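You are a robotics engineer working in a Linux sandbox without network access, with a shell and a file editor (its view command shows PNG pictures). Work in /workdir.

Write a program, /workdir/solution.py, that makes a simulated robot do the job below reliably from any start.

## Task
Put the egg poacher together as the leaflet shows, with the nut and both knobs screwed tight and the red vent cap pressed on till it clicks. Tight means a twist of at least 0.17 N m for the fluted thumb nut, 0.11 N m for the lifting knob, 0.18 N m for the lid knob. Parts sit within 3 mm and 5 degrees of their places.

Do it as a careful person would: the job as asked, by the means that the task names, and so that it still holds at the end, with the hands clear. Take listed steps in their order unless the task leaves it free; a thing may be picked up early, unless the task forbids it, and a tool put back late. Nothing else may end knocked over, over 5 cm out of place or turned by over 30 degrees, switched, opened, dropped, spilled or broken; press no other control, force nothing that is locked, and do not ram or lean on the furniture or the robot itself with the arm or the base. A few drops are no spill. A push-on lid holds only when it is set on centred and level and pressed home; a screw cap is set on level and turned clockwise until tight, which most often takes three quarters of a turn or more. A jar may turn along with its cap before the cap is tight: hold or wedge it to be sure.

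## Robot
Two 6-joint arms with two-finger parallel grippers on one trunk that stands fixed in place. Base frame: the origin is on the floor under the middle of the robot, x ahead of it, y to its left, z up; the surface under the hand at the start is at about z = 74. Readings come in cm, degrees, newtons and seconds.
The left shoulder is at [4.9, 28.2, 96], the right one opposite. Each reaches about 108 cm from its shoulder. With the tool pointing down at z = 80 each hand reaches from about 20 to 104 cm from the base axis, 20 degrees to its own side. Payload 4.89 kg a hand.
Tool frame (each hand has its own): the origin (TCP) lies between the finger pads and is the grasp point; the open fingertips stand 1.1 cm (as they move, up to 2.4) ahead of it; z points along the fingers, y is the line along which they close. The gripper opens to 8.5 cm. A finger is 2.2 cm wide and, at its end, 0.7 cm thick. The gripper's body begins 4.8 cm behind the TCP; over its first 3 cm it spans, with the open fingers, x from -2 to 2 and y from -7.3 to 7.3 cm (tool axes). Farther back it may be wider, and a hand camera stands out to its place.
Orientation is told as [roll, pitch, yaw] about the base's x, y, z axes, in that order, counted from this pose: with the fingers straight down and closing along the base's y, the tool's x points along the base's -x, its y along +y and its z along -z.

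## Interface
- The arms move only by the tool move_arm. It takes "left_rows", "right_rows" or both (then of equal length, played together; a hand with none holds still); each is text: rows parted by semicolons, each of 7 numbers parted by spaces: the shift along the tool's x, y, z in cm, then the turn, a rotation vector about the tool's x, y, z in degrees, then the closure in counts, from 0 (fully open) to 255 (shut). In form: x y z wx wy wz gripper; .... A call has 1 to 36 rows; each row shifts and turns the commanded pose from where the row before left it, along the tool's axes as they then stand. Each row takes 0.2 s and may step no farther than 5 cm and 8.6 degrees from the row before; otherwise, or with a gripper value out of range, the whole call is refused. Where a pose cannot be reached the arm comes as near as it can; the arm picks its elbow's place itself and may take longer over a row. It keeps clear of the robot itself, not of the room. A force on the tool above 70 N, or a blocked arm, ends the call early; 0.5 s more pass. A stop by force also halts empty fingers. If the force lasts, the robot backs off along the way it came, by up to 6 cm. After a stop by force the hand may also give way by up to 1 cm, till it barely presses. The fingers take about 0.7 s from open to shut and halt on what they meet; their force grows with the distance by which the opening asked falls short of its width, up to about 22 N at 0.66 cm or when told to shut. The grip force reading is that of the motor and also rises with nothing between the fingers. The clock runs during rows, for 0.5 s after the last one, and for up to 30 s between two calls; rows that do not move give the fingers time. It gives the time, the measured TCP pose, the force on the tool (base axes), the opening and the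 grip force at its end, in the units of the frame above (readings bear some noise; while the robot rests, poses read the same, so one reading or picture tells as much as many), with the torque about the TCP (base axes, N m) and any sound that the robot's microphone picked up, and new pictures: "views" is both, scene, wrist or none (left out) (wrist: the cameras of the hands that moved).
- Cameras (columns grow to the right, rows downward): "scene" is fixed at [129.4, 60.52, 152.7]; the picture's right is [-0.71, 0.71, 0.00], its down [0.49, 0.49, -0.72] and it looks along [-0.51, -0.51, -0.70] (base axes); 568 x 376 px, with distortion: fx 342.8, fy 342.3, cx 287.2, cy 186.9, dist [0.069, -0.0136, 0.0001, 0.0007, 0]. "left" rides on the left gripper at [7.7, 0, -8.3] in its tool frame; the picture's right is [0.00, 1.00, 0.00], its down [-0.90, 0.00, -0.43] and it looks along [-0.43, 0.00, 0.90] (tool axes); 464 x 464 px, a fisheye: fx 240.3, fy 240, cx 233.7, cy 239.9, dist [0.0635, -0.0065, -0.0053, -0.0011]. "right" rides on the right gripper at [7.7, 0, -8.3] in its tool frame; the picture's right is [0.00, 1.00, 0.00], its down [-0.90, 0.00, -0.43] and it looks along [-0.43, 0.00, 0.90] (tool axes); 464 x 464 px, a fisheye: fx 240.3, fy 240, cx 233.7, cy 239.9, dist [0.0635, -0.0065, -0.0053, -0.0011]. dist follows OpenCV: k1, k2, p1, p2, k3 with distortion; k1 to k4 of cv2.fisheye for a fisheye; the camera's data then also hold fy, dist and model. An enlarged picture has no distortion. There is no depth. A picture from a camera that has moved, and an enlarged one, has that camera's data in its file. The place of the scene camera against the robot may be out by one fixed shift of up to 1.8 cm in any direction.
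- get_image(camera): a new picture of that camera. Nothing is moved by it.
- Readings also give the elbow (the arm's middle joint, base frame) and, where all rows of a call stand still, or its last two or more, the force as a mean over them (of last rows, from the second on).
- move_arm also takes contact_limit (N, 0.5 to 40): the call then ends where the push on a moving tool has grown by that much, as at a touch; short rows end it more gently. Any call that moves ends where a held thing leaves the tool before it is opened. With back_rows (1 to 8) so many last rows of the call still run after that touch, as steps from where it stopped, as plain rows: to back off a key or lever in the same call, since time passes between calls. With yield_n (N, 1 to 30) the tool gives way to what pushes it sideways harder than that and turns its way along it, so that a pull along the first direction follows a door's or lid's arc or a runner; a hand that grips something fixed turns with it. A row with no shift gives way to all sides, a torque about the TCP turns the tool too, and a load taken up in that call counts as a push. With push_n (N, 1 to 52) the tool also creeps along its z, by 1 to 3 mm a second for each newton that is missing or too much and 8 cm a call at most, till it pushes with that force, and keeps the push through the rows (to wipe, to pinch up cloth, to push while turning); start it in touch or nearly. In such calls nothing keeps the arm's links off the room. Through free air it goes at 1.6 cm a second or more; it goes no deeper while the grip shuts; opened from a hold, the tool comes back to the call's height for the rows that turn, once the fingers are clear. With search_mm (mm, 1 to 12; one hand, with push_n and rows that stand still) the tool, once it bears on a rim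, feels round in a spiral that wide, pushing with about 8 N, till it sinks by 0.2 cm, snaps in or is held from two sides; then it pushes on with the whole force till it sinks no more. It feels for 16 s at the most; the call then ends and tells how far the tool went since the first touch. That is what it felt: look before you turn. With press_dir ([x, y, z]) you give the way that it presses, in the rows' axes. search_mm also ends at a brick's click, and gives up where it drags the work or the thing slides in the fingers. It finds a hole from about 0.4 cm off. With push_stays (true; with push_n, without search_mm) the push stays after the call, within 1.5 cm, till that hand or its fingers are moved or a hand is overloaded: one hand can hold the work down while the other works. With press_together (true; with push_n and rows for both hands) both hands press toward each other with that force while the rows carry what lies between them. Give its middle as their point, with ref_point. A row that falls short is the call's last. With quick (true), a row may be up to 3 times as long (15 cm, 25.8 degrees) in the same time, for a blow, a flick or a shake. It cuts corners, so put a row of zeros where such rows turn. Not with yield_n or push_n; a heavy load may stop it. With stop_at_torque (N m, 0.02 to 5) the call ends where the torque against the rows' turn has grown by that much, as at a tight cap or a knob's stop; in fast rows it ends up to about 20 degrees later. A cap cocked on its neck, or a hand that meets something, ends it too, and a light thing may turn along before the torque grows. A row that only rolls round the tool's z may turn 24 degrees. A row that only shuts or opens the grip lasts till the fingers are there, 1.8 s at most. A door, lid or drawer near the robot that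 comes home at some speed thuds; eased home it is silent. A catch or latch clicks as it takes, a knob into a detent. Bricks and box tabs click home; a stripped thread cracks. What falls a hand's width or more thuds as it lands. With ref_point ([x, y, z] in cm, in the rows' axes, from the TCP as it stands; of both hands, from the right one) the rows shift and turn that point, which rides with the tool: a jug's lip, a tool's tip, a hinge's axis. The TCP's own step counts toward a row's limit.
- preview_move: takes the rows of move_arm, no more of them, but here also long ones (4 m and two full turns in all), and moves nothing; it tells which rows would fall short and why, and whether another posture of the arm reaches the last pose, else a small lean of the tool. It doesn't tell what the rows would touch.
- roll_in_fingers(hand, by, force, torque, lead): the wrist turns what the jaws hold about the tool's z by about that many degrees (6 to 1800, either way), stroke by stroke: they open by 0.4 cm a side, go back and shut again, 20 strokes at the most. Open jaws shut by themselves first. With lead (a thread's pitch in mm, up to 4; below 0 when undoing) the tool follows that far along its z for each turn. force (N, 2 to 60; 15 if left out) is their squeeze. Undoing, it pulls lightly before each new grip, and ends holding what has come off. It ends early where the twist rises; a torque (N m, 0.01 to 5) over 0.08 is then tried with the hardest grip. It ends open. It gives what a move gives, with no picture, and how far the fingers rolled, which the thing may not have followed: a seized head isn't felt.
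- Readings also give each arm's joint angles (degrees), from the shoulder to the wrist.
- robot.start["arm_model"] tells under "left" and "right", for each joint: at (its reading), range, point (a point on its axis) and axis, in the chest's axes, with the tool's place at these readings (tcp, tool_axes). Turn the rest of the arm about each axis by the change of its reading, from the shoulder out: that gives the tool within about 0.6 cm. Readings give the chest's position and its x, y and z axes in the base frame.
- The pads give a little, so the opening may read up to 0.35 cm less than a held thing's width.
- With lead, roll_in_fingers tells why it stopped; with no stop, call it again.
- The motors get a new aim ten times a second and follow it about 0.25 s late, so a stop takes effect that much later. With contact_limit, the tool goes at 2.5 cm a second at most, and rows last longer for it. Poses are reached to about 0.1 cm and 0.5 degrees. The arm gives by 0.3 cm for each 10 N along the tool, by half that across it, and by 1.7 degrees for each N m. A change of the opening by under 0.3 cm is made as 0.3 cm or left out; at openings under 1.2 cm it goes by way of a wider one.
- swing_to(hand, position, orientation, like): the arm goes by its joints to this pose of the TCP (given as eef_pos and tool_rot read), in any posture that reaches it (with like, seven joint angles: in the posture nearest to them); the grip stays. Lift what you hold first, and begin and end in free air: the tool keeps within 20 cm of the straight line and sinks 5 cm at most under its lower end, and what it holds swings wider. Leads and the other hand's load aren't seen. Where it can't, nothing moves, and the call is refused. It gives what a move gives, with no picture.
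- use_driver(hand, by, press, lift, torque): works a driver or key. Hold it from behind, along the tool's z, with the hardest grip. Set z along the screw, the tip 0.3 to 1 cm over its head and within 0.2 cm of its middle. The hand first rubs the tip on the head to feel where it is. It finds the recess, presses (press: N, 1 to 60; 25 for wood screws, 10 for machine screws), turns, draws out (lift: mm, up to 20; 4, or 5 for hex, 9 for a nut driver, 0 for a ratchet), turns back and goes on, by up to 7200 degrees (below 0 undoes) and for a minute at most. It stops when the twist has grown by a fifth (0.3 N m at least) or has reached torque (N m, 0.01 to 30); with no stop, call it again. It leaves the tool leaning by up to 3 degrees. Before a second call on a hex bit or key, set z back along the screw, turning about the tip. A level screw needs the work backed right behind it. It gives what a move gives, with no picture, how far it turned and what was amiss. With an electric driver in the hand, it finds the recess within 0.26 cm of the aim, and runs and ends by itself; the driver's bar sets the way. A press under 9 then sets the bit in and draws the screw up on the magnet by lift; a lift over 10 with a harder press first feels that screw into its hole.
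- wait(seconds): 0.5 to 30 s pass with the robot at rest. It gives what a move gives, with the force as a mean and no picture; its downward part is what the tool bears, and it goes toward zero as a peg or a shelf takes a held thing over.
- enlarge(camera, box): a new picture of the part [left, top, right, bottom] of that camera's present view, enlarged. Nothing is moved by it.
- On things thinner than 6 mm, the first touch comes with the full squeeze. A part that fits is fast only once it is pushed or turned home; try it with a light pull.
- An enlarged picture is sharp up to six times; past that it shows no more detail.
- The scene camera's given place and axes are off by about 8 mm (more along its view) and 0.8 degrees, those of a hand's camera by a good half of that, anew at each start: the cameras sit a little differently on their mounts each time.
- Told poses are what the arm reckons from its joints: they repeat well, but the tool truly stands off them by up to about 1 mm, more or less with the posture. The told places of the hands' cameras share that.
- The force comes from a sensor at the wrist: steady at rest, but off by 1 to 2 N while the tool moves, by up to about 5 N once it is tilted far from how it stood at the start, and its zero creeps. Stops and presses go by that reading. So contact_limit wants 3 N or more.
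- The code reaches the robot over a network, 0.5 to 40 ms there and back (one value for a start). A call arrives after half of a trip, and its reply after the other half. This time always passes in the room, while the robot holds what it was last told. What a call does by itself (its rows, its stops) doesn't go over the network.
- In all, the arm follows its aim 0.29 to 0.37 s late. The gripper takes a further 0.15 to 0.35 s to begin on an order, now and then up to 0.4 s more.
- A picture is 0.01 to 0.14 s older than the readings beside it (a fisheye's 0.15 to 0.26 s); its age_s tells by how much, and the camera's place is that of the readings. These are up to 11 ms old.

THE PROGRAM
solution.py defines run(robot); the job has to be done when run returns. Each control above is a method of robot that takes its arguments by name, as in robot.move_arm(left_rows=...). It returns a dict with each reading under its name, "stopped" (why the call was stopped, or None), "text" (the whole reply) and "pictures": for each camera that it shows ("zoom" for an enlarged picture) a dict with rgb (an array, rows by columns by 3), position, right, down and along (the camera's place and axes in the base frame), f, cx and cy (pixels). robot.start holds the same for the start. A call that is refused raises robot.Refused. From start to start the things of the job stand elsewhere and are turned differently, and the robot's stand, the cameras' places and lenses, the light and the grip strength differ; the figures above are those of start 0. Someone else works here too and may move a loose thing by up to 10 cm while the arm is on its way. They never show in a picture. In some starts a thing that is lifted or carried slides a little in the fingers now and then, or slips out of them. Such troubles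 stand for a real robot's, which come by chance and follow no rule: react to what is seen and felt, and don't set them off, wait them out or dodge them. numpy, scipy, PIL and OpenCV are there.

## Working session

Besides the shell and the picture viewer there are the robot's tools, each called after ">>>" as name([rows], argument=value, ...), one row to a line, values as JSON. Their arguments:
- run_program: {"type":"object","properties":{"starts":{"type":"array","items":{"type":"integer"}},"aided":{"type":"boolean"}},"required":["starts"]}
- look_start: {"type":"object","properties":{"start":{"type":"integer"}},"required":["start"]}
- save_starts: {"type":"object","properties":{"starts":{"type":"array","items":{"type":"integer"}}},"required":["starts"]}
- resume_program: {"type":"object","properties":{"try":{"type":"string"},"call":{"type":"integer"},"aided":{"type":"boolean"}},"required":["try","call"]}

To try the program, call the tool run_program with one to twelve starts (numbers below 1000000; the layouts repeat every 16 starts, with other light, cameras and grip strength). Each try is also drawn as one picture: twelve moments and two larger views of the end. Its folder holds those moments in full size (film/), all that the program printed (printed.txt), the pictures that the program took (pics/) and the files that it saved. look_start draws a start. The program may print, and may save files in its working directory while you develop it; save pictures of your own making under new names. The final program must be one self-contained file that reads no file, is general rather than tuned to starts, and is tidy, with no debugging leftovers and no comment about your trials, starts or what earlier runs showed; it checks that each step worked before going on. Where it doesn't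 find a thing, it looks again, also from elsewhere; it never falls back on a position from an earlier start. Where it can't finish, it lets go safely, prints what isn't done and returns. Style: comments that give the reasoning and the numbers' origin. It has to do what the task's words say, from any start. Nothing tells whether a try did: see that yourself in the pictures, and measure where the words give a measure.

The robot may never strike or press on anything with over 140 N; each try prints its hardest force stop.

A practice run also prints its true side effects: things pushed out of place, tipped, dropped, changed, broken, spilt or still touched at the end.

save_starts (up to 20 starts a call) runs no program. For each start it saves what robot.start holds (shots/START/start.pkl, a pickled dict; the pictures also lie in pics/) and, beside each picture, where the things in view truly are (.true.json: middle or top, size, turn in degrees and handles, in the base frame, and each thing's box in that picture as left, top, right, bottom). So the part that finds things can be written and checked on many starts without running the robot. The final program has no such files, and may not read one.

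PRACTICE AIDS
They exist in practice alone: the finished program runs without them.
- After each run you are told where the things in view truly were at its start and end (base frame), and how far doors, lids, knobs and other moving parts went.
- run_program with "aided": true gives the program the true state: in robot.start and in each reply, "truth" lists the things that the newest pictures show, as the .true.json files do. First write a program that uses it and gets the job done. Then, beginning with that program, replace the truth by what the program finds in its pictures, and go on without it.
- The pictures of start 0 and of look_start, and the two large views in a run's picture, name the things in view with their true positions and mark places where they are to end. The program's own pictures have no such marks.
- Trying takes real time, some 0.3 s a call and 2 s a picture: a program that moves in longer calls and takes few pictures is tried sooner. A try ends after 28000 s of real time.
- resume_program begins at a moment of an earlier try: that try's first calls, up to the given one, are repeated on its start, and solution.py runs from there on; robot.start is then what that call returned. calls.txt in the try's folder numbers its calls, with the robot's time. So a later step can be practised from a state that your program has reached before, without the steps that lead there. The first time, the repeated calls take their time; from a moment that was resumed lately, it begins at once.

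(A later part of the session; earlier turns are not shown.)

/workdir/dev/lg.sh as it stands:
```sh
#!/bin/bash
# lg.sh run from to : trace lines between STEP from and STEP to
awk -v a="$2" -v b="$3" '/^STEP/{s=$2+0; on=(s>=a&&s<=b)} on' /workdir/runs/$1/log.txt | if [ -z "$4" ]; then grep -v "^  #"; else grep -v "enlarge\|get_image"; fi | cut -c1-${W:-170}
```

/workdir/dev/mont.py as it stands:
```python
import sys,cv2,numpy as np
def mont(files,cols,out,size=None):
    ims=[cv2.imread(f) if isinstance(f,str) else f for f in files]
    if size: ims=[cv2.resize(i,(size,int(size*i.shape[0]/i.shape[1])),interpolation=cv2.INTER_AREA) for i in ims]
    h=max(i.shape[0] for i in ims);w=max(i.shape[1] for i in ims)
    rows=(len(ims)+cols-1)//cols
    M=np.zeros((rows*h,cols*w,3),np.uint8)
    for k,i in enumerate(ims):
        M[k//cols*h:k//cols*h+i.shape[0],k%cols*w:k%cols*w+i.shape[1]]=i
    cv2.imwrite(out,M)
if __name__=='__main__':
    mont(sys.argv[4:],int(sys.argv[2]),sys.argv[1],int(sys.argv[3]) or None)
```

```bash
cd /workdir; W=190 dev/lg.sh 026_start37 0 2 | head -220
```

```text
STEP 0 handle call 80 t 102.9
TAKE cup (81.65 21.76 73.98 y7.4 t0.0) left lean 0 cost 0.0 width 1.8 fits True
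see seize cup (81.79 21.86 73.98 y7.9 t0.0) moved [0.16 0.07 0.00 0.00 0.00 0.47] share 0.95
    ev (81.79 21.86 73.98 y7.9 t0.0) 1029 0.99
see seize cup (81.81 21.87 73.98 y7.8 t0.0) moved [0.02 0.00 0.00 0.00 0.00 -0.11] share 0.72
hold vs grip [-0.04 0.00 0.01 0.40 0.10 -0.43] bias [0.00 -0.00 -0.07 -0.00 0.01 0.01] (20s)
PUT cup (73.90 38.15 73.98 y7.4 t0.0) left lean 0
see see_hold cup (73.90 38.21 78.87 y7.3 t0.2) moved [0.01 0.02 -0.01 0.00 -0.11 0.01] share 0.95
slid 0.03 hold vs grip [-0.04 -0.02 0.00 0.40 0.21 -0.42] (1s)
LOWERED cup left 0.02 push 0.6 (7s)
see put_down cup (73.84 38.11 73.98 y7.3 t0.0) moved [-0.04 -0.06 0.00 0.00 0.00 -0.03] share 0.95
    ev (73.84 38.11 73.98 y7.3 t0.0) 975 0.96
TAKE handle (90.81 5.47 73.98 y94.6 t0.0) left lean 6 cost 0.2 width 2.45 fits True
see seize handle (90.99 5.53 73.98 y94.5 t0.0) moved [0.05 -0.18 0.00 0.00 0.00 -0.11] share 0.92
    ev (90.99 5.53 73.98 y94.5 t0.0) 482 0.98
TROUBLE in take : the handle was not gripped
FIND handle
CLUES [91.3 13.5 74.8]2.5:0.60 [69.1  8.7 74.8]2.5:0.53 [77.5 18.9 74.8]2.5:0.50 [77.7 19.6 78. ]2.5:0.50 [88.   0.6 74.8]2.5:0.24 [86.   6.4 81.5]2.5:0.24 [78.9  0.1 75.2]9.0:0.20 [78.9  0.
hint (92.77 5.85 73.83 y102.0 t4.8) 1.32 (2s)
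hint (68.75 4.37 75.05 y102.5 t40.9) 0.83 (2s)
hint (78.36 14.40 85.69 y90.6 t49.4) 0.80 (2s)
hint (78.61 18.50 84.51 y96.4 t62.3) 1.23 (2s)
hint (88.56 -1.59 74.89 y68.8 t55.3) 0.48 (2s)
hint (85.45 1.57 75.91 y90.2 t46.0) 0.58 (2s)
hint (84.16 0.21 74.87 y66.7 t57.3) 0.56 (6s)
hint (87.46 -0.51 71.85 y75.0 t53.8) 0.72 (8s)
hint (81.93 -1.17 76.01 y93.9 t47.2) 0.73 (8s)
hint (92.69 5.90 73.95 y102.1 t3.5) 1.04 (7s)
EXAMINE (92.77 5.85 73.83 y102.0 t4.8)
    ev (92.85 5.85 73.82 y100.8 t1.3) 1468 0.92
    ev (92.85 5.85 73.79 y100.9 t2.0) 1526 0.91
    ev (92.82 5.85 73.82 y100.9 t2.9) 1466 0.89
    ev (93.23 6.08 74.42 y101.1 t27.3) -55 0.50
    ev (92.85 5.85 73.79 y100.9 t2.0) 1526 0.91
see examine handle (92.83 5.87 73.98 y100.8 t0.0) moved [0.02 0.02 0.00 0.00 0.00 -0.14] share 0.89
    ev (92.83 5.87 73.98 y100.8 t0.0) 1210 0.94
EXAMINED True (92.83 5.87 73.98 y100.8 t0.0) fallen False (17s)
FOUND (92.83 5.87 73.98 y100.8 t0.0) (63s)
STEP 0 handle call 120 t 201.1
TAKE handle (92.83 5.87 73.98 y100.8 t0.0) left lean 6 cost 0.7 width 2.55 fits True
see seize handle (92.85 5.86 73.98 y100.8 t0.0) moved [-0.01 -0.02 0.00 0.00 0.00 0.01] share 0.83
    ev (92.85 5.86 73.98 y100.8 t0.0) 415 0.96
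TROUBLE in take : the handle was not gripped
FIND handle
CLUES [91.3 13.5 74.8]2.5:0.60 [76.6 18.  74.8]2.5:0.55 [67.9  7.8 74.8]2.5:0.49 [68.5  8.7 76.3]2.5:0.49 [68.9  9.3 77.3]2.5:0.49 [87.1 26.1 74.8]2.5:0.21 [86.2 25.9 77. ]2.5:0.21 [78.9  0.
hint (92.69 5.91 73.88 y102.9 t7.0) 1.29 (2s)
hint (78.80 14.86 85.98 y103.9 t49.2) 0.79 (3s)
hint (67.54 -1.65 78.17 y80.1 t41.8) 0.73 (3s)
hint (66.52 4.69 79.67 y61.2 t53.7) 0.77 (2s)
hint (64.45 9.53 69.12 y68.0 t57.5) 0.85 (2s)
hint (88.82 13.02 81.11 y100.2 t36.3) 0.56 (2s)
hint (87.87 16.94 74.67 y100.3 t29.2) 0.51 (2s)
hint (81.83 -0.33 75.05 y56.9 t55.9) 0.65 (7s)
hint (85.26 -1.67 70.86 y65.2 t56.7) 0.80 (8s)
hint (78.19 -2.45 75.10 y89.2 t50.8) 0.80 (8s)
hint (92.59 5.96 74.10 y102.7 t6.3) 0.91 (8s)
EXAMINE (92.69 5.91 73.88 y102.9 t7.0)
    ev (92.85 5.84 73.80 y100.9 t1.5) 1571 0.96
    ev (92.83 5.84 73.81 y100.9 t2.3) 1642 0.94
    ev (92.83 5.85 73.81 y100.9 t1.8) 1573 0.95
    ev (93.46 6.04 74.01 y100.4 t22.4) 233 0.55
    ev (92.83 5.85 73.81 y100.9 t1.8) 1573 0.95
see examine handle (92.82 5.86 73.98 y100.8 t0.0) moved [0.02 -0.00 0.00 0.00 0.00 -0.11] share 0.90
    ev (92.82 5.86 73.98 y100.8 t0.0) 1202 0.94
EXAMINED True (92.82 5.86 73.98 y100.8 t0.0) fallen False (17s)
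FOUND (92.82 5.86 73.98 y100.8 t0.0) (66s)
STEP 0 handle call 144 t 267.4
TAKE handle (92.82 5.86 73.98 y100.8 t0.0) left lean 0 cost 1.0 width 2.65 fits True
see seize handle (92.83 5.89 73.98 y100.7 t0.0) moved [0.02 -0.01 0.00 0.00 0.00 -0.02] share 0.90
    ev (92.83 5.89 73.98 y100.7 t0.0) 353 0.96
TROUBLE in take : the handle was not gripped
FIND handle
CLUES [91.3 13.5 74.8]2.5:0.60 [76.3 17.7 74.8]2.5:0.56 [67.9  7.5 74.8]2.5:0.49 [68.5  8.5 76.3]2.5:0.49 [68.8  8.9 77. ]2.5:0.49 [86.5  1.2 74.8]2.5:0.21 [85.3  6.1 80.5]2.5:0.21 [85.1  6.
hint (92.72 5.92 73.92 y102.8 t6.4) 1.30 (2s)
hint (78.27 17.25 86.88 y85.1 t60.7) 0.93 (3s)
hint (69.72 -0.58 83.81 y76.9 t52.6) 0.78 (2s)
hint (65.84 3.09 79.81 y64.3 t45.0) 0.75 (2s)
hint (65.53 2.83 79.61 y63.9 t46.0) 0.72 (2s)
hint (80.80 -3.11 73.70 y52.3 t54.6) 0.50 (2s)
hint (79.91 -4.16 72.60 y101.6 t54.0) 0.81 (2s)
hint (84.21 0.40 74.18 y68.7 t55.1) 0.60 (2s)
hint (82.21 -0.44 75.27 y58.9 t53.2) 0.63 (6s)
hint (85.33 -0.30 72.59 y70.6 t54.6) 0.64 (8s)
hint (78.33 -2.22 75.53 y91.0 t50.9) 0.82 (8s)
hint (92.40 6.15 74.48 y102.1 t7.5) 0.86 (7s)
EXAMINE (92.72 5.92 73.92 y102.8 t6.4)
    ev (92.84 5.85 73.83 y100.9 t1.9) 1549 0.95
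    ev (92.83 5.84 73.84 y100.8 t2.0) 1559 0.95
    ev (92.83 5.84 73.83 y100.8 t2.3) 1650 0.94
    ev (93.40 6.05 74.04 y100.5 t20.1) 538 0.63
    ev (92.83 5.84 73.84 y100.8 t2.0) 1559 0.95
see examine handle (92.83 5.85 73.98 y100.7 t0.0) moved [0.01 -0.00 0.00 0.00 0.00 -0.09] share 0.88
    ev (92.83 5.85 73.98 y100.7 t0.0) 1215 0.94
EXAMINED True (92.83 5.85 73.98 y100.7 t0.0) fallen False (16s)
FOUND (92.83 5.85 73.98 y100.7 t0.0) (67s)
STEP 0 handle call 169 t 334.8
TAKE handle (92.83 5.85 73.98 y100.7 t0.0) left lean 27 cost 2.1 width 2.65 fits True
see seize handle (92.87 5.92 73.98 y100.8 t0.0) moved [0.06 -0.05 0.00 0.00 0.00 0.05] share 0.76
    ev (92.87 5.92 73.98 y100.8 t0.0) 313 0.83
see seize handle (92.85 5.91 73.98 y100.7 t0.0) moved [-0.01 0.02 0.00 0.00 0.00 -0.12] share 0.85
hold vs grip [0.05 -0.02 0.04 0.07 -0.10 0.06] bias [-0.01 -0.00 -0.02 0.02 0.00 0.04] (18s)
see see_hold handle (73.94 11.10 83.02 y90.0 t0.3) moved [-0.02 0.00 -0.01 0.06 0.04 0.12] share 0.97
slid 0.05 hold vs grip [0.04 -0.04 0.01 0.07 -0.14 0.19] (1s)
see insert pan (78.93 -0.00 73.98 y89.7 t0.0) moved [-0.07 -0.01 0.00 0.00 0.00 -0.12] share 0.02
    ev (78.93 -0.00 73.98 y89.7 t0.0) -1123 0.02
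TROUBLE in insert : the pan is not where it was
STAND 1 takes, cost 3.5 (54.10 29.15 73.98 y-0.0 t0.0) (0s)
PUT handle (54.10 29.15 73.98 y-0.0 t0.0) left lean 27
see see_hold handle (56.26 29.03 78.38 y0.1 t0.3) moved [-0.05 -0.01 0.02 -0.08 0.25 -0.15] share 0.95
slid 0.09 hold vs grip [0.02 0.00 -0.02 0.07 -0.39 0.02] (1s)
LOWERED handle left 0.01 push 1.7 (7s)
FIND PAN
see find_pan_again pan (77.81 9.70 73.98 y90.9 t0.0) moved [-0.17 -0.38 0.00 0.00 0.00 -40.98] share 0.94
FIND handle
CLUES [41.4 17.4 74.8]2.5:0.60 [41.5 17.6 75. ]2.5:0.60 [61.2 29.1 74.8]2.5:0.57 [37.2 30.  74.8]2.5:0.44 [37.8 43.2 74.8]2.5:0.29 [61.9 29.1 74.8]8.0:0.20 (0s)
hint (41.61 8.85 77.88 y107.6 t46.4) 1.15 (2s)
hint (41.62 8.87 77.90 y107.4 t46.2) 1.16 (2s)
hint (53.11 29.56 77.94 y-1.2 t11.3) 1.34 (2s)
hint (53.05 29.50 78.13 y-2.1 t13.3) 0.90 (5s)
EXAMINE (53.11 29.56 77.94 y-1.2 t11.3)
    ev (53.97 29.12 74.08 y0.2 t1.4) 1399 0.89
    ev (53.99 29.12 73.93 y0.2 t1.5) 1508 0.92
    ev (53.99 29.13 73.93 y0.2 t2.0) 1532 0.92
    ev (53.99 29.10 73.93 y0.2 t0.7) 1496 0.92
    ev (53.99 29.12 73.93 y0.2 t1.5) 1508 0.92
see examine handle (54.00 29.08 73.98 y0.2 t0.0) moved [0.01 -0.06 0.00 0.00 0.00 -0.02] share 0.83
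    ev (54.00 29.08 73.98 y0.2 t0.0) 1219 0.95
EXAMINED True (54.00 29.08 73.98 y0.2 t0.0) fallen False (21s)
FOUND (54.00 29.08 73.98 y0.2 t0.0) (36s)
STEP 0 handle call 203 t 418.9
TAKE cup (73.84 38.11 73.98 y7.3 t0.0) left lean 0 cost 0.0 width 1.8 fits True
see seize cup (73.87 38.13 73.98 y7.3 t0.0) moved [0.03 0.02 0.00 0.00 0.00 0.09] share 0.97
    ev (73.87 38.13 73.98 y7.3 t0.0) 1021 0.98
see seize cup (73.88 38.14 73.98 y7.3 t0.0) moved [0.01 0.01 0.00 0.00 0.00 -0.02] share 0.83
hold vs grip [0.04 -0.00 0.02 0.10 0.10 0.12] bias [0.00 0.00 -0.05 0.00 0.05 0.00] (17s)
PUT cup (64.90 38.15 73.98 y7.3 t0.0) left lean 0
see see_hold cup (64.91 38.13 78.87 y7.3 t0.0) moved [-0.04 -0.01 0.00 -0.00 -0.05 0.01] share 0.96
slid 0.04 hold vs grip [-0.00 0.01 0.03 0.10 0.15 0.13] (1s)
LOWERED cup left -0.02 push 0.8 (7s)
see put_down cup (64.89 38.19 73.98 y7.5 t0.0) moved [-0.02 -0.01 0.00 0.00 0.00 0.17] share 0.97
    ev (64.89 38.19 73.98 y7.5 t0.0) 1033 0.99
TAKE handle (54.00 29.08 73.98 y0.2 t0.0) left lean 0 cost 0.0 width 2.45 fits True
see seize handle (54.08 29.08 73.98 y0.2 t0.0) moved [0.08 0.00 0.00 0.00 0.00 0.02] share 0.82
    ev (54.08 29.08 73.98 y0.2 t0.0) 460 0.93
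see seize handle (54.08 29.05 73.98 y0.4 t0.0) moved [0.00 -0.03 0.00 0.00 0.00 0.13] share 0.78
hold vs grip [0.04 -0.04 -0.01 0.00 -0.10 0.08] bias [-0.00 -0.00 -0.03 0.00 0.29 -0.01] (10s)
see see_hold handle (72.67 20.76 83.00 y91.0 t0.6) moved [0.04 0.01 -0.03 0.00 0.10 0.15] share 0.78
slid 0.10 hold vs grip [0.09 -0.06 -0.05 0.00 -0.20 0.23] (1s)
see insert pan (77.82 9.77 73.98 y90.8 t0.0) moved [0.07 -0.00 0.00 0.00 0.00 -0.12] share 0.76
    ev (77.82 9.77 73.98 y90.8 t0.0) 634 0.76
LOWERED handle left -0.03 push 1.4 (10s)
see see_hold handle (77.66 20.82 78.57 y90.4 t0.7) moved [-0.01 0.00 0.05 0.00 0.41 -0.12] share 0.79
slid 0.08 hold vs grip [0.10 -0.05 -0.03 0.00 -0.61 0.10] (1s)
see inspect pan (77.85 9.79 73.98 y90.6 t0.0) moved [0.02 -0.03 0.00 0.00 0.00 -0.14] share 0.78
    ev (77.85 9.79 73.98 y90.6 t0.0) 359 0.79
see inspect handle (77.67 20.76 78.81 y90.4 t3.4) moved [-0.13 0.06 0.24 0.03 3.45 -0.21] share 0.86
    ev (77.67 20.76 78.81 y90.4 t3.4) 451 0.91
INSPECT handle [-0.13 0.06 0.00 0.00 0.00 -0.21] -> None (4s)
STEP 1 nut call 239 t 497.6
TAKE nut (100.85 43.85 73.98 y-2.0 t0.0) left lean 12 cost 0.5 width 2.45 fits False
see seize nut (100.98 44.11 73.98 y-3.2 t0.0) moved [0.12 0.27 0.00 0.00 0.00 -1.26] share 0.68
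    ev (100.98 44.11 73.98 y-3.2 t0.0) 139 0.76
see seize nut (100.95 44.13 73.98 y-2.7 t0.0) moved [-0.04 0.02 0.00 0.00 0.00 0.51] share 0.60
hold vs grip [-0.01 0.01 -0.05 0.24 -0.10 0.66] bias [0.09 -0.03 -0.06 0.25 0.58 0.00] (10s)
PUT nut (67.90 29.15 73.98 y28.0 t0.0) left lean 12
see see_hold nut (67.02 29.04 78.67 y28.3 t0.6) moved [0.04 -0.00 -0.06 0.04 0.09 0.00] share 0.84
slid 0.08 hold vs grip [0.02 -0.01 -0.12 0.24 -0.20 0.66] (1s)
LOWERED nut left -0.03 push 1.1 (7s)
see put_down nut (67.99 29.13 73.98 y28.8 t0.0) moved [0.05 -0.02 0.00 0.00 0.00 1.05] share 0.54
    ev (67.99 29.13 73.98 y28.8 t0.0) 70 0.63
TAKE nut (67.99 29.13 73.98 y28.8 t0.0) left lean 0 cost 0.0 width 2.45 fits True
see seize nut (67.98 29.12 73.98 y28.6 t0.0) moved [-0.01 -0.00 0.00 0.00 0.00 -0.23] share 0.78
    ev (67.98 29.12 73.98 y28.6 t0.0) 215 0.90
see seize nut (67.95 29.17 73.98 y30.5 t0.0) moved [-0.00 0.05 0.00 0.00 0.00 1.89] share 0.53
hold vs grip [-0.01 -0.01 0.00 0.30 0.10 1.61] bias [0.04 -0.02 -0.06 0.07 0.16 -0.02] (9s)
see see_hold nut (77.75 23.34 83.55 y30.4 t0.4) moved [0.04 -0.02 -0.04 0.08 0.17 -0.04] share 0.80
slid 0.07 hold vs grip [0.05 -0.01 -0.04 0.30 -0.08 1.56] (1s)
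see insert pan (77.88 9.85 73.98 y90.7 t0.0) moved [0.06 -0.03 0.00 0.00 0.00 0.04] share 0.77
    ev (77.88 9.85 73.98 y90.7 t0.0) 322 0.87
STUD [-0.07 -0.1 ] (0s)
LOWERED nut left 0.56 push 0.2 (5s)
SCREW
TIGHTEN zero 0.01
TIGHT False (19s)
TIGHTEN zero 0.02
TIGHT True (36s)
see inspect pan (77.66 9.97 73.98 y89.9 t0.0) moved [0.11 0.22 0.00 0.00 0.00 -0.74] share 0.82
    ev (77.66 9.97 73.98 y89.9 t0.0) 312 0.88
see inspect nut (77.70 23.44 80.18 y73.0 t0.0) moved [-0.13 -0.02 0.00 0.00 0.00 -16.91] share 0.76
    ev (77.70 23.44 80.18 y73.0 t0.0) 160 0.80
INSPECT nut [-0.13 -0.02 0.00 0.00 0.00 -16.91] -> None (3s)
STEP 2 trivet call 351 t 728.3
TAKE trivet (53.21 42.13 73.98 y48.1 t0.0) left lean 0 cost 0.0 width 1.8 fits True
see seize trivet (53.20 42.27 73.98 y48.2 t0.0) moved [0.09 0.11 0.00 0.00 0.00 0.07] share 0.93
    ev (53.20 42.27 73.98 y48.2 t0.0) 975 0.96
see seize trivet (53.16 42.32 73.98 y48.2 t0.0) moved [0.02 0.07 0.00 0.00 0.00 0.05] share 0.91
hold vs grip [-0.07 -0.05 0.06 -0.10 -0.00 0.20] bias [0.04 -0.01 -0.05 -0.09 -0.34 0.02] (9s)
see see_hold trivet (77.66 9.93 82.91 y-30.1 t0.3) moved [-0.00 -0.01 0.02 0.06 0.22 0.06] share 0.88
slid 0.05 hold vs grip [-0.06 -0.04 0.08 -0.10 -0.23 0.26] (1s)
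see insert pan (77.52 9.83 73.98 y89.2 t0.0) moved [-0.14 0.14 0.00 0.00 0.00 -0.75] share 0.65
    ev (77.52 9.83 73.98 y89.2 t0.0) 171 0.70
LOWERED trivet left 3.33 push -0.4 (8s)
see see_hold trivet (77.73 9.77 77.68 y-31.0 t0.8) moved [0.04 -0.01 0.02 -0.03 -0.10 -0.02] share 0.32
slid inf hold vs grip [-0.06 -0.04 0.08 -0.10 -0.23 0.26] (1s)
see see_hold trivet (77.57 9.77 82.78 y-30.6 t0.4) moved [0.04 -0.01 0.02 -0.02 -0.07 -0.03] share 0.30
slid inf hold vs grip [-0.06 -0.04 0.08 -0.10 -0.23 0.26] (1s)
TROUBLE in insert : the trivet has slid in the fingers
STAND 1 takes, cost 1.8 (55.88 33.14 73.98 y-0.5 t0.0) (0s)
PUT trivet (55.88 33.14 73.98 y-0.5 t0.0) left lean 0
see see_hold trivet (55.92 33.08 79.02 y-0.5 t0.2) moved [0.04 -0.01 0.02 -0.02 -0.07 -0.01] share 0.32
slid inf hold vs grip [-0.06 -0.04 0.08 -0.10 -0.23 0.26] (1s)
LOWERED trivet left 0.01 push 1.5 (7s)
FIND trivet
CLUES [55.9 35.1 76.9]2.5:0.60 [54.  21.7 76.9]2.5:0.38 [52.1 24.1 81.4]2.5:0.38 [50.2 26.6 86.1]2.5:0.38 [42.9 25.9 76.9]2.5:0.38 [34.5 32.9 76.9]2.5:0.33 [55.9 35.1 76.9]8.0:0.20 (0s)
hint (55.77 33.02 73.70 y-0.2 t8.1) 1.19 (2s)
hint (55.51 19.53 79.65 y13.2 t47.0) 0.54 (2s)
hint (56.18 26.11 77.75 y72.0 t46.6) 0.59 (2s)
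hint (52.85 28.39 83.25 y65.9 t48.9) 0.67 (2s)
hint (39.19 26.26 78.67 y13.5 t29.6) 0.57 (2s)
hint (38.54 32.56 80.90 y95.3 t52.0) 0.54 (2s)
```

```bash
cd /workdir; W=200 dev/lg.sh 026_start37 2 2 all | sed -n 1,60p; ls runs/026_start37 | grep ov_3[5-9] | head -50
```

```text
STEP 2 trivet call 351 t 728.3
TAKE trivet (53.21 42.13 73.98 y48.1 t0.0) left lean 0 cost 0.0 width 1.8 fits True
  #352 t732.4 move_arm15  l p[53.26 42.18 82.46] r[-0.3 0.2 33.0] F[0.0 0.0 0.2] T[0.05 0.0 0.02] op3.36 
see seize trivet (53.20 42.27 73.98 y48.2 t0.0) moved [0.09 0.11 0.00 0.00 0.00 0.07] share 0.93
    ev (53.20 42.27 73.98 y48.2 t0.0) 975 0.96
  #354 t733.9 move_arm3  l p[53.17 42.31 81.54] r[0.2 -0.1 33.0] F[-0.3 0.7 0.0] T[-0.08 -0.06 0.0] op3.36 
  #355 t736.4 move_arm9 {'contact_limit': 6.0} l p[53.24 42.32 77.46] r[0.1 0.0 33.0] F[-0.5 0.8 -0.1] T[-0.07 -0.08 0.01] op3.36 
  #356 t738.6 move_arm5  l p[53.24 42.32 77.46] r[0.1 0.0 33.0] F[-0.8 0.9 0.0] T[-0.2 -0.07 0.01] op1.76 
see seize trivet (53.16 42.32 73.98 y48.2 t0.0) moved [0.02 0.07 0.00 0.00 0.00 0.05] share 0.91
  #358 t740.9 move_arm7  l p[53.22 42.31 82.41] r[0.1 0.0 33.0] F[0.2 0.4 -2.5] T[-0.05 0.03 -0.01] op1.76 
hold vs grip [-0.07 -0.05 0.06 -0.10 -0.00 0.20] bias [0.04 -0.01 -0.05 -0.09 -0.34 0.02] (9s)
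  #359 t747.0 move_arm27  l p[77.65 9.9 86.42] r[0.0 -0.2 -45.4] F[-0.7 0.6 -1.7] T[-0.07 -0.11 0.0] op1.76 
see see_hold trivet (77.66 9.93 82.91 y-30.1 t0.3) moved [-0.00 -0.01 0.02 0.06 0.22 0.06] share 0.88
slid 0.05 hold vs grip [-0.06 -0.04 0.08 -0.10 -0.23 0.26] (1s)
see insert pan (77.52 9.83 73.98 y89.2 t0.0) moved [-0.14 0.14 0.00 0.00 0.00 -0.75] share 0.65
    ev (77.52 9.83 73.98 y89.2 t0.0) 171 0.70
  #362 t748.5 move_arm3 {'contact_limit': 6.0} l p[77.55 9.8 84.96] r[0.0 -0.1 -45.9] F[-0.1 0.6 -2.1] T[-0.06 -0.01 0.0] op1.76 
  #363 t749.6 move_arm2  l p[77.56 9.82 84.96] r[0.0 -0.2 -45.9] F[0.0 0.3 -2.1] T[-0.03 0.01 0.0] op1.76 
  #364 t754.3 move_arm36 {'contact_limit': 4.0} l p[77.66 9.76 81.17] r[0.4 -0.5 -46.3] F[0.5 0.4 -2.5] T[-0.02 -0.08 0.0] op1.76 stopped in row 21 (left hand): the force on the tool changed by as muc
LOWERED trivet left 3.33 push -0.4 (8s)
see see_hold trivet (77.73 9.77 77.68 y-31.0 t0.8) moved [0.04 -0.01 0.02 -0.03 -0.10 -0.02] share 0.32
slid inf hold vs grip [-0.06 -0.04 0.08 -0.10 -0.23 0.26] (1s)
  #366 t757.3 move_arm11  l p[77.53 9.75 86.47] r[0.3 -0.5 -46.3] F[-0.3 0.4 -2.7] T[-0.05 -0.06 -0.01] op1.76 
  #367 t758.6 move_arm3  l p[77.55 9.76 86.27] r[-0.2 0.0 -45.8] F[0.1 0.7 -2.6] T[-0.11 0.0 -0.01] op1.76 
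see see_hold trivet (77.57 9.77 82.78 y-30.6 t0.4) moved [0.04 -0.01 0.02 -0.02 -0.07 -0.03] share 0.30
slid inf hold vs grip [-0.06 -0.04 0.08 -0.10 -0.23 0.26] (1s)
TROUBLE in insert : the trivet has slid in the fingers
STAND 1 takes, cost 1.8 (55.88 33.14 73.98 y-0.5 t0.0) (0s)
PUT trivet (55.88 33.14 73.98 y-0.5 t0.0) left lean 0
  #369 t764.5 move_arm25  l p[55.89 33.04 82.51] r[0.2 0.0 -15.8] F[-0.6 0.5 -1.8] T[-0.03 -0.08 -0.01] op1.76 
see see_hold trivet (55.92 33.08 79.02 y-0.5 t0.2) moved [0.04 -0.01 0.02 -0.02 -0.07 -0.01] share 0.32
slid inf hold vs grip [-0.06 -0.04 0.08 -0.10 -0.23 0.26] (1s)
  #371 t766.9 move_arm8 {'contact_limit': 6.0} l p[55.89 33.04 79.07] r[0.2 -0.2 -15.8] F[-0.4 0.6 -1.0] T[-0.08 -0.12 0.01] op1.76 
  #372 t768.0 move_arm2  l p[55.89 33.05 78.92] r[0.2 -0.1 -15.8] F[-0.3 0.5 -1.1] T[-0.08 -0.1 0.01] op1.76 
  #373 t771.9 move_arm21 {'contact_limit': 4.0} l p[55.93 33.08 77.45] r[0.1 -0.1 -15.8] F[0.3 0.8 0.4] T[-0.14 -0.01 -0.01] op1.76 stopped in row 17 (left hand): the force on the tool changed by as m
LOWERED trivet left 0.01 push 1.5 (7s)
  #374 t774.0 move_arm5  l p[55.93 33.08 77.46] r[0.1 -0.1 -15.8] F[0.2 1.1 0.5] T[-0.13 0.01 -0.01] op3.44 
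  #375 t776.3 move_arm8  l p[55.88 33.08 82.5] r[0.1 -0.1 -15.8] F[0.2 0.7 -0.4] T[-0.08 0.03 -0.01] op3.44 
FIND trivet
  #376 t779.2 move_arm11  l p[49.92 35.98 97.49] r[0.1 -0.1 -7.9] F[0.0 0.9 -0.1] T[-0.09 -0.01 -0.01] op8.52 
CLUES [55.9 35.1 76.9]2.5:0.60 [54.  21.7 76.9]2.5:0.38 [52.1 24.1 81.4]2.5:0.38 [50.2 26.6 86.1]2.5:0.38 [42.9 25.9 76.9]2.5:0.38 [34.5 32.9 76.9]2.5:0.33 [55.9 35.1 76.9]8.0:0.20 (0s)
hint (55.77 33.02 73.70 y-0.2 t8.1) 1.19 (2s)
hint (55.51 19.53 79.65 y13.2 t47.0) 0.54 (2s)
hint (56.18 26.11 77.75 y72.0 t46.6) 0.59 (2s)
hint (52.85 28.39 83.25 y65.9 t48.9) 0.67 (2s)
hint (39.19 26.26 78.67 y13.5 t29.6) 0.57 (2s)
hint (38.54 32.56 80.90 y95.3 t52.0) 0.54 (2s)
hint (55.84 33.05 73.88 y-1.3 t0.8) 1.10 (4s)
EXAMINE (55.77 33.02 73.70 y-0.2 t8.1)
  #385 t791.9 move_arm7  l p[51.57 35.33 93.92] r[0.1 0.0 -9.4] F[0.1 0.7 0.3] T[-0.08 0.0 0.0] op8.52 
  #387 t797.0 move_arm22  l p[57.36 30.56 93.92] r[0.1 0.1 110.4] F[-0.3 0.0 0.1] T[0.02 -0.04 0.0] op8.52 
  #389 t805.0 move_arm36  l p[58.61 37.95 93.93] r[0.0 -0.4 -129.5] F[-0.3 0.2 0.1] T[-0.04 -0.04 0.0] op8.52 
  #390 t806.1 move_arm2  l p[58.61 37.94 93.93] r[0.0 -0.4 -129.5] F[0.0 0.2 -0.2] T[-0.02 0.0 -0.02] op8.52 
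    ev (55.86 33.08 73.87 y-1.5 t0.2) 2264 0.86
    ev (55.86 33.09 73.90 y-1.5 t0.3) 2228 0.85
    ev (56.01 33.09 74.39 y-2.4 t10.2) 212 0.56
    ev (55.80 33.50 75.11 y116.8 t13.8) -1344 0.34
    ev (55.86 33.09 73.90 y-1.5 t0.3) 2228 0.85
see examine trivet (55.87 33.10 73.98 y-1.7 t0.0) moved [0.01 0.02 0.00 0.00 0.00 -0.20] share 0.78
    ev (55.87 33.10 73.98 y-1.7 t0.0) 1976 0.92
ov_350_inspect0.jpg
ov_351_inspect0.jpg
ov_353_seize0.jpg
ov_357_seize0.jpg
ov_360_see_hold0.jpg
ov_361_insert0.jpg
ov_365_see_hold0.jpg
ov_368_see_hold0.jpg
ov_370_see_hold0.jpg
ov_391_examine0.jpg
ov_391_examine1.jpg
ov_391_examine2.jpg
ov_393_seize0.jpg
ov_397_seize0.jpg
```

```bash
cd /workdir; W=190 dev/lg.sh 026_start37 2 20 | sed -n 38,150p
```

```text
    ev (55.87 33.10 73.98 y-1.7 t0.0) 1976 0.92
EXAMINED True (55.87 33.10 73.98 y-1.7 t0.0) fallen False (19s)
FOUND (55.87 33.10 73.98 y-1.7 t0.0) (38s)
STEP 2 trivet call 391 t 806.1
TAKE trivet (55.87 33.10 73.98 y-1.7 t0.0) left lean 0 cost 0.0 width 1.8 fits True
see seize trivet (55.85 33.07 73.98 y-1.5 t0.0) moved [-0.02 -0.02 0.00 0.00 0.00 0.21] share 0.93
    ev (55.85 33.07 73.98 y-1.5 t0.0) 868 0.95
see seize trivet (55.87 33.07 73.98 y-1.5 t0.0) moved [0.01 -0.00 0.00 0.00 0.00 -0.02] share 0.81
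hold vs grip [-0.02 -0.01 -0.04 0.10 -0.00 -0.29] bias [0.01 0.00 -0.02 -0.01 0.02 -0.00] (14s)
see see_hold trivet (77.48 9.76 82.82 y-30.9 t0.1) moved [0.00 0.00 -0.01 0.01 -0.06 0.01] share 0.37
slid inf hold vs grip [-0.02 -0.01 -0.04 0.10 -0.00 -0.29] (1s)
TROUBLE in insert : the trivet has slid in the fingers
STAND 1 takes, cost 1.7 (55.86 33.14 73.98 y-0.9 t0.0) (0s)
PUT trivet (55.86 33.14 73.98 y-0.9 t0.0) left lean 0
see see_hold trivet (55.89 33.55 78.96 y-1.1 t0.2) moved [-0.02 0.36 0.00 -0.00 0.01 -0.04] share 0.44
slid 0.36 hold vs grip [0.05 -0.36 -0.04 0.10 -0.01 -0.33] (1s)
LOWERED trivet left 0.36 push -0.6 (6s)
FIND trivet
CLUES [53.9 31.8 76.9]2.5:0.60 [53.8 21.2 76.9]2.5:0.39 [51.9 23.8 81.6]2.5:0.39 [49.9 26.5 86.6]2.5:0.39 [43.1 25.9 76.9]2.5:0.38 [34.7 41.7 76.9]2.5:0.34 [55.9 35.1 76.9]8.0:0.20 (0s)
hint (55.99 32.88 73.72 y114.7 t10.1) 1.10 (2s)
hint (56.60 19.23 77.03 y113.7 t22.8) 0.51 (2s)
hint (55.59 25.81 76.85 y74.3 t43.5) 0.57 (2s)
hint (53.07 28.36 83.48 y62.5 t49.8) 0.63 (2s)
hint (46.49 28.97 79.85 y112.4 t44.6) 0.49 (2s)
hint (39.03 35.96 80.84 y58.9 t48.6) 0.46 (2s)
hint (55.00 33.13 76.18 y114.4 t9.7) 0.82 (4s)
EXAMINE (55.99 32.88 73.72 y114.7 t10.1)
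    ev (55.89 32.75 73.90 y115.8 t0.8) 2525 0.88
    ev (55.89 32.76 73.90 y115.9 t0.3) 2599 0.88
    ev (55.92 32.77 74.38 y115.1 t10.6) 354 0.58
    ev (55.92 32.76 74.49 y-4.6 t13.2) 90 0.55
    ev (55.89 32.76 73.90 y115.9 t0.3) 2599 0.88
see examine trivet (55.89 32.76 73.98 y115.7 t0.0) moved [0.00 0.00 0.00 0.00 0.00 -0.15] share 0.89
    ev (55.89 32.76 73.98 y115.7 t0.0) 2210 0.94
EXAMINED True (55.89 32.76 73.98 y115.7 t0.0) fallen False (19s)
FOUND (55.89 32.76 73.98 y115.7 t0.0) (39s)
STEP 2 trivet call 422 t 878.8
TAKE trivet (55.89 32.76 73.98 y115.7 t0.0) left lean 0 cost 0.0 width 1.8 fits True
see seize trivet (55.86 32.74 73.98 y115.9 t0.0) moved [-0.01 0.03 0.00 0.00 0.00 0.20] share 0.91
    ev (55.86 32.74 73.98 y115.9 t0.0) 901 0.93
see seize trivet (55.85 32.75 73.98 y115.9 t0.0) moved [0.02 0.01 0.00 0.00 0.00 -0.01] share 0.79
hold vs grip [-0.03 -0.01 -0.01 -0.00 -0.10 -0.10] bias [-0.00 -0.01 -0.02 0.05 -0.01 -0.01] (14s)
see see_hold trivet (77.58 9.79 82.74 y89.4 t0.3) moved [-0.01 -0.04 -0.05 0.09 -0.02 0.16] share 0.90
slid 0.09 hold vs grip [0.02 -0.01 -0.06 0.00 -0.19 0.07] (1s)
see insert pan (77.48 9.79 73.98 y89.3 t0.0) moved [-0.04 0.05 0.00 0.00 0.00 0.10] share 0.70
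    ev (77.48 9.79 73.98 y89.3 t0.0) 177 0.73
LOWERED trivet left 1.73 push -0.1 (11s)
see see_hold trivet (77.55 10.11 76.15 y89.7 t0.4) moved [0.32 0.08 0.07 -0.01 0.00 0.29] share 0.52
slid 0.37 hold vs grip [-0.14 -0.30 0.01 0.00 -0.19 0.36] (1s)
see see_hold trivet (77.50 9.75 82.83 y88.9 t0.2) moved [0.01 -0.00 -0.01 -0.28 0.08 -0.21] share 0.42
slid 0.07 hold vs grip [-0.16 -0.30 -0.00 0.00 0.10 0.15] (1s)
see insert pan (77.37 9.79 73.98 y89.1 t0.0) moved [-0.01 0.11 0.00 0.00 0.00 -0.17] share 0.72
    ev (77.37 9.79 73.98 y89.1 t0.0) 191 0.75
LOWERED trivet left 1.78 push -0.6 (9s)
see see_hold trivet (77.47 9.78 76.16 y88.8 t0.4) moved [-0.01 -0.05 0.03 -0.28 0.08 -0.13] share 0.50
slid 0.08 hold vs grip [-0.12 -0.30 0.02 -0.00 0.39 0.02] (1s)
see see_hold trivet (77.41 9.76 82.86 y88.6 t0.1) moved [0.01 0.01 -0.01 -0.19 0.05 -0.23] share 0.41
slid 0.06 hold vs grip [-0.15 -0.31 0.01 -0.00 0.59 -0.21] (1s)
see insert pan (77.37 9.79 73.98 y89.1 t0.0) moved [0.01 0.00 0.00 0.00 0.00 -0.04] share 0.72
    ev (77.37 9.79 73.98 y89.1 t0.0) 189 0.74
LOWERED trivet left 1.85 push -0.6 (8s)
see see_hold trivet (77.48 9.88 76.22 y89.0 t0.3) moved [-0.01 -0.04 0.02 -0.24 0.06 -0.10] share 0.51
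slid 0.06 hold vs grip [-0.13 -0.31 0.03 -0.00 0.83 -0.31] (1s)
see see_hold trivet (77.44 9.78 82.84 y88.8 t0.5) moved [-0.00 -0.01 -0.00 -0.17 0.05 -0.20] share 0.53
slid 0.04 hold vs grip [-0.13 -0.31 0.03 -0.00 1.00 -0.51] (1s)
see insert pan (77.40 9.75 73.98 y89.1 t0.0) moved [-0.05 -0.03 0.00 0.00 0.00 0.03] share 0.73
    ev (77.40 9.75 73.98 y89.1 t0.0) 189 0.75
LOWERED trivet left 2.24 push -0.8 (10s)
see see_hold trivet (77.24 9.94 76.66 y89.0 t0.6) moved [0.14 0.04 0.06 -0.55 0.15 -0.10] share 0.49
slid 0.19 hold vs grip [-0.25 -0.44 0.09 -0.00 1.57 -0.61] (1s)
see see_hold trivet (77.37 9.73 82.96 y88.9 t0.0) moved [0.01 0.02 -0.01 0.01 -0.00 -0.08] share 0.42
slid 0.03 hold vs grip [-0.27 -0.44 0.08 -0.00 1.56 -0.69] (1s)
see insert pan (77.28 9.77 73.98 y88.9 t0.0) moved [0.02 0.12 0.00 0.00 0.00 -0.22] share 0.71
    ev (77.28 9.77 73.98 y88.9 t0.0) 186 0.74
LOWERED trivet left 0.83 push -0.5 (11s)
see see_hold trivet (77.39 10.01 75.15 y88.9 t0.3) moved [0.00 -0.01 -0.03 -0.21 0.05 -0.03] share 0.24
slid inf hold vs grip [-0.27 -0.44 0.08 -0.00 1.56 -0.69] (1s)
see see_hold trivet (78.06 9.59 82.82 y88.8 t0.1) moved [-0.16 -0.72 -0.00 -0.09 0.02 -0.06] share 0.31
slid inf hold vs grip [-0.27 -0.44 0.08 -0.00 1.56 -0.69] (1s)
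TROUBLE in insert : the trivet has slid in the fingers
STAND 1 takes, cost 1.8 (54.65 33.12 73.98 y118.9 t0.0) (0s)
PUT trivet (54.65 33.12 73.98 y118.9 t0.0) left lean 2
see see_hold trivet (55.23 32.42 78.91 y118.7 t0.4) moved [-0.82 -0.01 0.02 -0.11 0.03 -0.00] share 0.21
slid inf hold vs grip [-0.27 -0.44 0.08 -0.00 1.56 -0.69] (1s)
LOWERED trivet left 0.14 push 0.2 (7s)
FIND trivet
CLUES [52.9 32.  76.9]2.5:0.60 [42.8 25.9 76.9]2.5:0.38 [54.2 15.3 76.9]2.5:0.37 [52.  17.9 81.1]2.5:0.37 [34.4 34.6 76.9]2.5:0.34 [52.8 32.1 76.9]8.0:0.20 (0s)
hint (53.75 32.83 75.89 y112.7 t11.7) 1.12 (2s)
hint (38.87 27.00 79.61 y-3.7 t49.3) 0.58 (2s)
hint (58.88 12.54 77.40 y58.2 t21.2) 0.38 (2s)
hint (51.84 22.97 78.98 y104.5 t45.0) 0.58 (2s)
hint (38.72 31.52 81.29 y105.4 t48.6) 0.51 (2s)
hint (54.97 32.73 73.87 y110.6 t3.1) 1.03 (4s)
EXAMINE (53.75 32.83 75.89 y112.7 t11.7)
    ev (54.99 32.74 74.25 y110.4 t7.9) 770 0.66
    ev (54.95 32.72 73.87 y110.9 t0.8) 2425 0.90
    ev (54.95 32.72 73.87 y110.9 t0.7) 2451 0.91
    ev (54.96 32.79 74.41 y110.5 t12.8) -161 0.50
    ev (54.95 32.72 73.87 y110.9 t0.8) 2425 0.90
see examine trivet (54.95 32.73 73.98 y110.7 t0.0) moved [0.01 -0.00 0.00 0.00 0.00 -0.17] share 0.77
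    ev (54.95 32.73 73.98 y110.7 t0.0) 2088 0.94
EXAMINED True (54.95 32.73 73.98 y110.7 t0.0) fallen False (18s)
FOUND (54.95 32.73 73.98 y110.7 t0.0) (35s)
STEP 2 trivet call 493 t 1019.4
TAKE trivet (54.95 32.73 73.98 y110.7 t0.0) left lean 0 cost 0.0 width 1.8 fits True
see seize trivet (54.93 32.73 73.98 y110.9 t0.0) moved [0.01 0.02 0.00 0.00 0.00 0.15] share 0.92
    ev (54.93 32.73 73.98 y110.9 t0.0) 877 0.93
see seize trivet (54.95 32.79 73.98 y111.0 t0.0) moved [0.05 -0.04 0.00 0.00 0.00 0.14] share 0.90
hold vs grip [0.00 -0.04 -0.04 0.10 0.10 0.20] bias [-0.00 -0.01 -0.01 0.04 -0.01 -0.00] (13s)
see see_hold trivet (77.32 9.70 82.92 y89.0 t0.3) moved [-0.00 -0.02 -0.05 -0.01 0.00 0.02] share 0.87
slid 0.05 hold vs grip [0.02 -0.04 -0.09 0.10 0.11 0.22] (1s)
see insert pan (77.31 9.81 73.98 y88.8 t0.0) moved [0.04 -0.03 0.00 0.00 0.00 -0.05] share 0.71
    ev (77.31 9.81 73.98 y88.8 t0.0) 185 0.74
```

```bash
cd /workdir; W=190 dev/lg.sh 026_start37 2 20 | sed -n 150,230p; grep -n "LOWERED trivet" runs/02[3-6]_*/log.txt | grep -v 026_start37 | cut -c1-100
```

```text
    ev (77.31 9.81 73.98 y88.8 t0.0) 185 0.74
LOWERED trivet left 2.02 push 0.3 (9s)
see see_hold trivet (77.27 9.83 76.33 y88.7 t0.3) moved [0.04 0.13 -0.06 0.45 -0.12 0.04] share 0.46
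slid 0.18 hold vs grip [-0.09 -0.04 -0.15 0.10 -0.36 0.26] (1s)
see see_hold trivet (77.00 9.78 82.92 y88.8 t0.2) moved [-0.00 0.35 0.01 -0.12 0.03 -0.19] share 0.46
slid 0.38 hold vs grip [-0.44 0.05 -0.14 0.10 -0.24 0.07] (1s)
see insert pan (77.25 9.80 73.98 y88.7 t0.0) moved [-0.01 0.06 0.00 0.00 0.00 -0.07] share 0.72
    ev (77.25 9.80 73.98 y88.7 t0.0) 191 0.75
LOWERED trivet left 0.01 push 2.7 (11s)
see see_hold trivet (77.28 9.83 74.36 y88.8 t0.3) moved [0.01 0.03 -0.02 0.09 -0.02 0.02] share 0.20
slid inf hold vs grip [-0.44 0.05 -0.14 0.10 -0.24 0.07] (1s)
see inspect pan (77.19 9.67 73.98 y88.8 t0.0) moved [-0.13 0.06 0.00 0.00 0.00 0.07] share 0.83
    ev (77.19 9.67 73.98 y88.8 t0.0) 331 0.89
see inspect trivet (77.78 9.71 74.38 y82.3 t0.0) moved [0.05 -0.59 0.00 0.00 0.00 -6.56] share 0.87
    ev (77.78 9.71 74.38 y82.3 t0.0) 990 0.89
TROUBLE in inspect : the trivet is not in its place
FIND trivet
CLUES [74.2 20.2 76.9]2.5:0.35 [73.3 19.8 79.1]2.5:0.35 [72.9 19.6 80.1]2.5:0.35 [64.2 13.8 76.9]2.5:0.22 [64.  14.  79.1]2.5:0.22 [77.2  9.7 77.3]9.0:0.20 [77.2  9.7 80.9]9.0:0.20 [77.2  9.
hint (75.90 19.88 77.53 y9.2 t21.6) 0.76 (2s)
hint (75.97 22.26 73.56 y15.4 t40.2) 0.62 (2s)
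hint (74.93 22.21 75.76 y15.9 t45.2) 0.56 (2s)
hint (66.38 14.76 74.52 y57.5 t5.4) 0.34 (2s)
hint (67.11 13.70 74.91 y68.0 t19.7) 0.49 (2s)
hint (77.50 21.15 74.01 y119.7 t5.8) 0.60 (4s)
hint (82.42 18.29 80.70 y82.1 t48.2) 0.42 (5s)
hint (83.97 17.02 81.70 y77.8 t15.1) 0.61 (5s)
hint (80.19 3.85 78.36 y13.1 t47.8) 0.37 (5s)
EXAMINE (75.90 19.88 77.53 y9.2 t21.6)
    ev (75.35 20.86 76.31 y5.5 t15.8) -1387 0.20
    ev (76.80 21.23 74.57 y-3.4 t7.9) -702 0.18
    ev (76.46 19.65 78.27 y5.1 t30.2) -1396 0.20
    ev (76.08 21.16 76.68 y1.6 t29.4) -1160 0.19
    ev (76.80 21.23 74.57 y-3.4 t7.9) -702 0.18
see examine trivet (76.05 21.18 76.63 y1.5 t28.1) moved [-0.03 -0.00 -0.06 -1.28 0.11 -0.12] share 0.17
    ev (76.05 21.18 76.63 y1.5 t28.1) -833 0.21
EXAMINED False (76.05 21.18 76.63 y1.5 t28.1) fallen True (19s)
EXAMINE (75.97 22.26 73.56 y15.4 t40.2)
    ev (75.10 22.24 73.59 y19.7 t46.5) -695 0.30
    ev (75.72 20.59 75.96 y-13.0 t43.9) -867 0.32
    ev (78.18 20.54 74.27 y3.8 t43.6) -539 0.32
    ev (75.42 26.05 74.63 y4.4 t48.7) -1251 0.23
    ev (76.51 20.40 73.80 y10.0 t3.5) -725 0.27
see examine trivet (78.17 20.52 74.25 y3.5 t43.5) moved [-0.02 -0.02 -0.01 -0.38 0.13 -0.13] share 0.31
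EXAMINED False (78.17 20.52 74.25 y3.5 t43.5) fallen True (16s)
EXAMINE (83.97 17.02 81.70 y77.8 t15.1)
    ev (84.29 17.61 81.14 y77.3 t20.8) -2177 0.16
    ev (78.59 20.03 79.76 y114.0 t31.5) -1459 0.26
    ev (86.16 14.41 81.46 y53.9 t28.6) -2052 0.19
    ev (79.87 18.21 80.19 y-3.3 t45.4) -2129 0.17
    ev (81.62 19.55 81.51 y96.6 t1.1) -2365 0.18
see examine trivet (78.51 20.21 79.46 y113.5 t31.9) moved [0.01 -0.03 -0.36 -0.96 -0.55 0.07] share 0.20
    ev (78.51 20.21 79.46 y113.5 t31.9) -1255 0.23
EXAMINED False (78.51 20.21 79.46 y113.5 t31.9) fallen True (21s)
CLUES [78.3 -2.1 76.9]2.5:0.48 [ 53.7 -18.   76.9]2.5:0.24 [ 55.2 -17.   80.1]2.5:0.24 [87.9 -9.6 76.9]2.5:0.23 [87.5 -9.5 77.6]2.5:0.23 [89.1  2.1 76.9]2.5:0.21 [77.2  9.7 77.3]9.0:0.20 [77
hint (82.73 0.70 75.16 y87.1 t8.7) 0.70 (2s)
hint (84.73 -13.88 77.11 y2.4 t24.6) 0.40 (2s)
hint (84.46 -13.89 77.93 y3.0 t23.3) 0.40 (2s)
hint (85.27 4.39 76.96 y-2.8 t36.3) 0.31 (2s)
hint (76.20 19.85 76.59 y6.4 t29.8) 0.45 (4s)
hint (71.85 0.63 79.34 y23.0 t26.8) 0.47 (5s)
hint (77.09 20.31 82.16 y112.0 t19.2) 0.61 (6s)
hint (70.75 1.05 76.42 y28.0 t19.2) 0.39 (5s)
EXAMINE (82.73 0.70 75.16 y87.1 t8.7)
    ev (82.54 0.85 74.82 y88.4 t6.1) -1722 0.14
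    ev (83.36 1.03 74.56 y95.8 t5.7) -1707 0.16
    ev (79.65 -0.56 76.61 y81.0 t42.1) -1717 0.13
    ev (80.47 1.12 78.08 y88.9 t31.3) -2884 0.07
    ev (83.36 1.03 74.56 y95.8 t5.7) -1707 0.16
see examine trivet (83.31 1.01 74.65 y95.6 t4.7) moved [-0.02 0.06 0.09 -1.16 1.01 -0.18] share 0.14
    ev (83.31 1.01 74.65 y95.6 t4.7) -1263 0.15
EXAMINED False (83.31 1.01 74.65 y95.6 t4.7) fallen True (17s)
EXAMINE (77.09 20.31 82.16 y112.0 t19.2)
    ev (77.95 21.88 79.47 y114.8 t17.4) -1136 0.28
    ev (75.21 21.21 79.07 y9.0 t9.7) -1337 0.26
    ev (75.88 20.65 79.77 y0.8 t2.8) -910 0.34
    ev (75.74 20.99 78.83 y-0.2 t11.9) -1009 0.29
    ev (75.21 21.21 79.07 y9.0 t9.7) -1337 0.26
see examine trivet (75.93 20.71 79.75 y0.7 t3.7) moved [0.05 0.06 -0.02 -0.10 -0.97 -0.13] share 0.29
    ev (75.93 20.71 79.75 y0.7 t3.7) -808 0.33
EXAMINED False (75.93 20.71 79.75 y0.7 t3.7) fallen True (21s)
CLUES [73.  20.  76.9]2.5:0.51 [72.9 20.1 77.9]2.5:0.51 [72.8 20.3 79.1]2.5:0.51 [72.7 20.5 81.1]2.5:0.51 [72.6 20.7 82.9]2.5:0.51 [86.1 24.7 76.9]2.5:0.40 [37.8 26.5 76.9]2.5:0.34 [50.3 26.
runs/023_start8/log.txt:693:LOWERED trivet left -0.02 push -0.3 (8s)
runs/024_start24/log.txt:1110:LOWERED trivet left -0.15 push -0.4 (7s)
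runs/024_start30/log.txt:1877:LOWERED trivet left -0.11 push 0.1 (7s)
runs/025_start39/log.txt:385:LOWERED trivet left 0.15 push 1.4 (10s)
runs/025_start41/log.txt:413:LOWERED trivet left 0.13 push 2.4 (11s)
runs/025_start42/log.txt:485:LOWERED trivet left 0.14 push 2.7 (10s)
runs/025_start48/log.txt:301:LOWERED trivet left 0.08 push 0.4 (12s)
runs/025_start54/log.txt:302:LOWERED trivet left 0.16 push -0.3 (12s)
runs/025_start59/log.txt:500:LOWERED trivet left 0.15 push 0.1 (9s)
runs/026_start40/log.txt:293:LOWERED trivet left 0.15 push -0.4 (12s)
runs/026_start41/log.txt:418:LOWERED trivet left 0.13 push 0.4 (10s)
runs/026_start44/log.txt:523:LOWERED trivet left 0.13 push 0.5 (9s)
runs/026_start45/log.txt:277:LOWERED trivet left 0.14 push 0.2 (9s)
runs/026_start46/log.txt:255:LOWERED trivet left 0.12 push -0.2 (10s)
runs/026_start47/log.txt:324:LOWERED trivet left 0.13 push -0.1 (11s)
runs/026_start49/log.txt:333:LOWERED trivet left 0.18 push 0.2 (9s)
```

```bash
cd /workdir; R=runs/026_start37; ls $R | grep -v "^ov_\|^state" ; ls $R | grep "ov_.*see_hold" | sed -n 1,40p | tr '\n' ' '; python3 dev/mont.py pics/m.png 3 464 $R/ov_360_see_hold0.jpg $R/ov_365_see_hold0.jpg $R/ov_370_see_hold0.jpg $R/ov_4[0-3]?_see_hold0.jpg
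```

```text
calls.txt
film
film.png
log.txt
pics
printed.txt
solution.py
ov_089_see_hold0.jpg ov_178_see_hold0.jpg ov_182_see_hold0.jpg ov_212_see_hold0.jpg ov_227_see_hold0.jpg ov_234_see_hold0.jpg ov_248_see_hold0.jpg ov_263_see_hold0.jpg ov_360_see_hold0.jpg ov_365_see_hold0.jpg ov_368_see_hold0.jpg ov_370_see_hold0.jpg ov_400_see_hold0.jpg ov_402_see_hold0.jpg ov_431_see_hold0.jpg ov_436_see_hold0.jpg ov_439_see_hold0.jpg ov_444_see_hold0.jpg ov_447_see_hold0.jpg ov_452_see_hold0.jpg ov_455_see_hold0.jpg ov_460_see_hold0.jpg ov_463_see_hold0.jpg ov_468_see_hold0.jpg ov_471_see_hold0.jpg ov_473_see_hold0.jpg ov_502_see_hold0.jpg ov_507_see_hold0.jpg ov_510_see_hold0.jpg ov_515_see_hold0.jpg 
```

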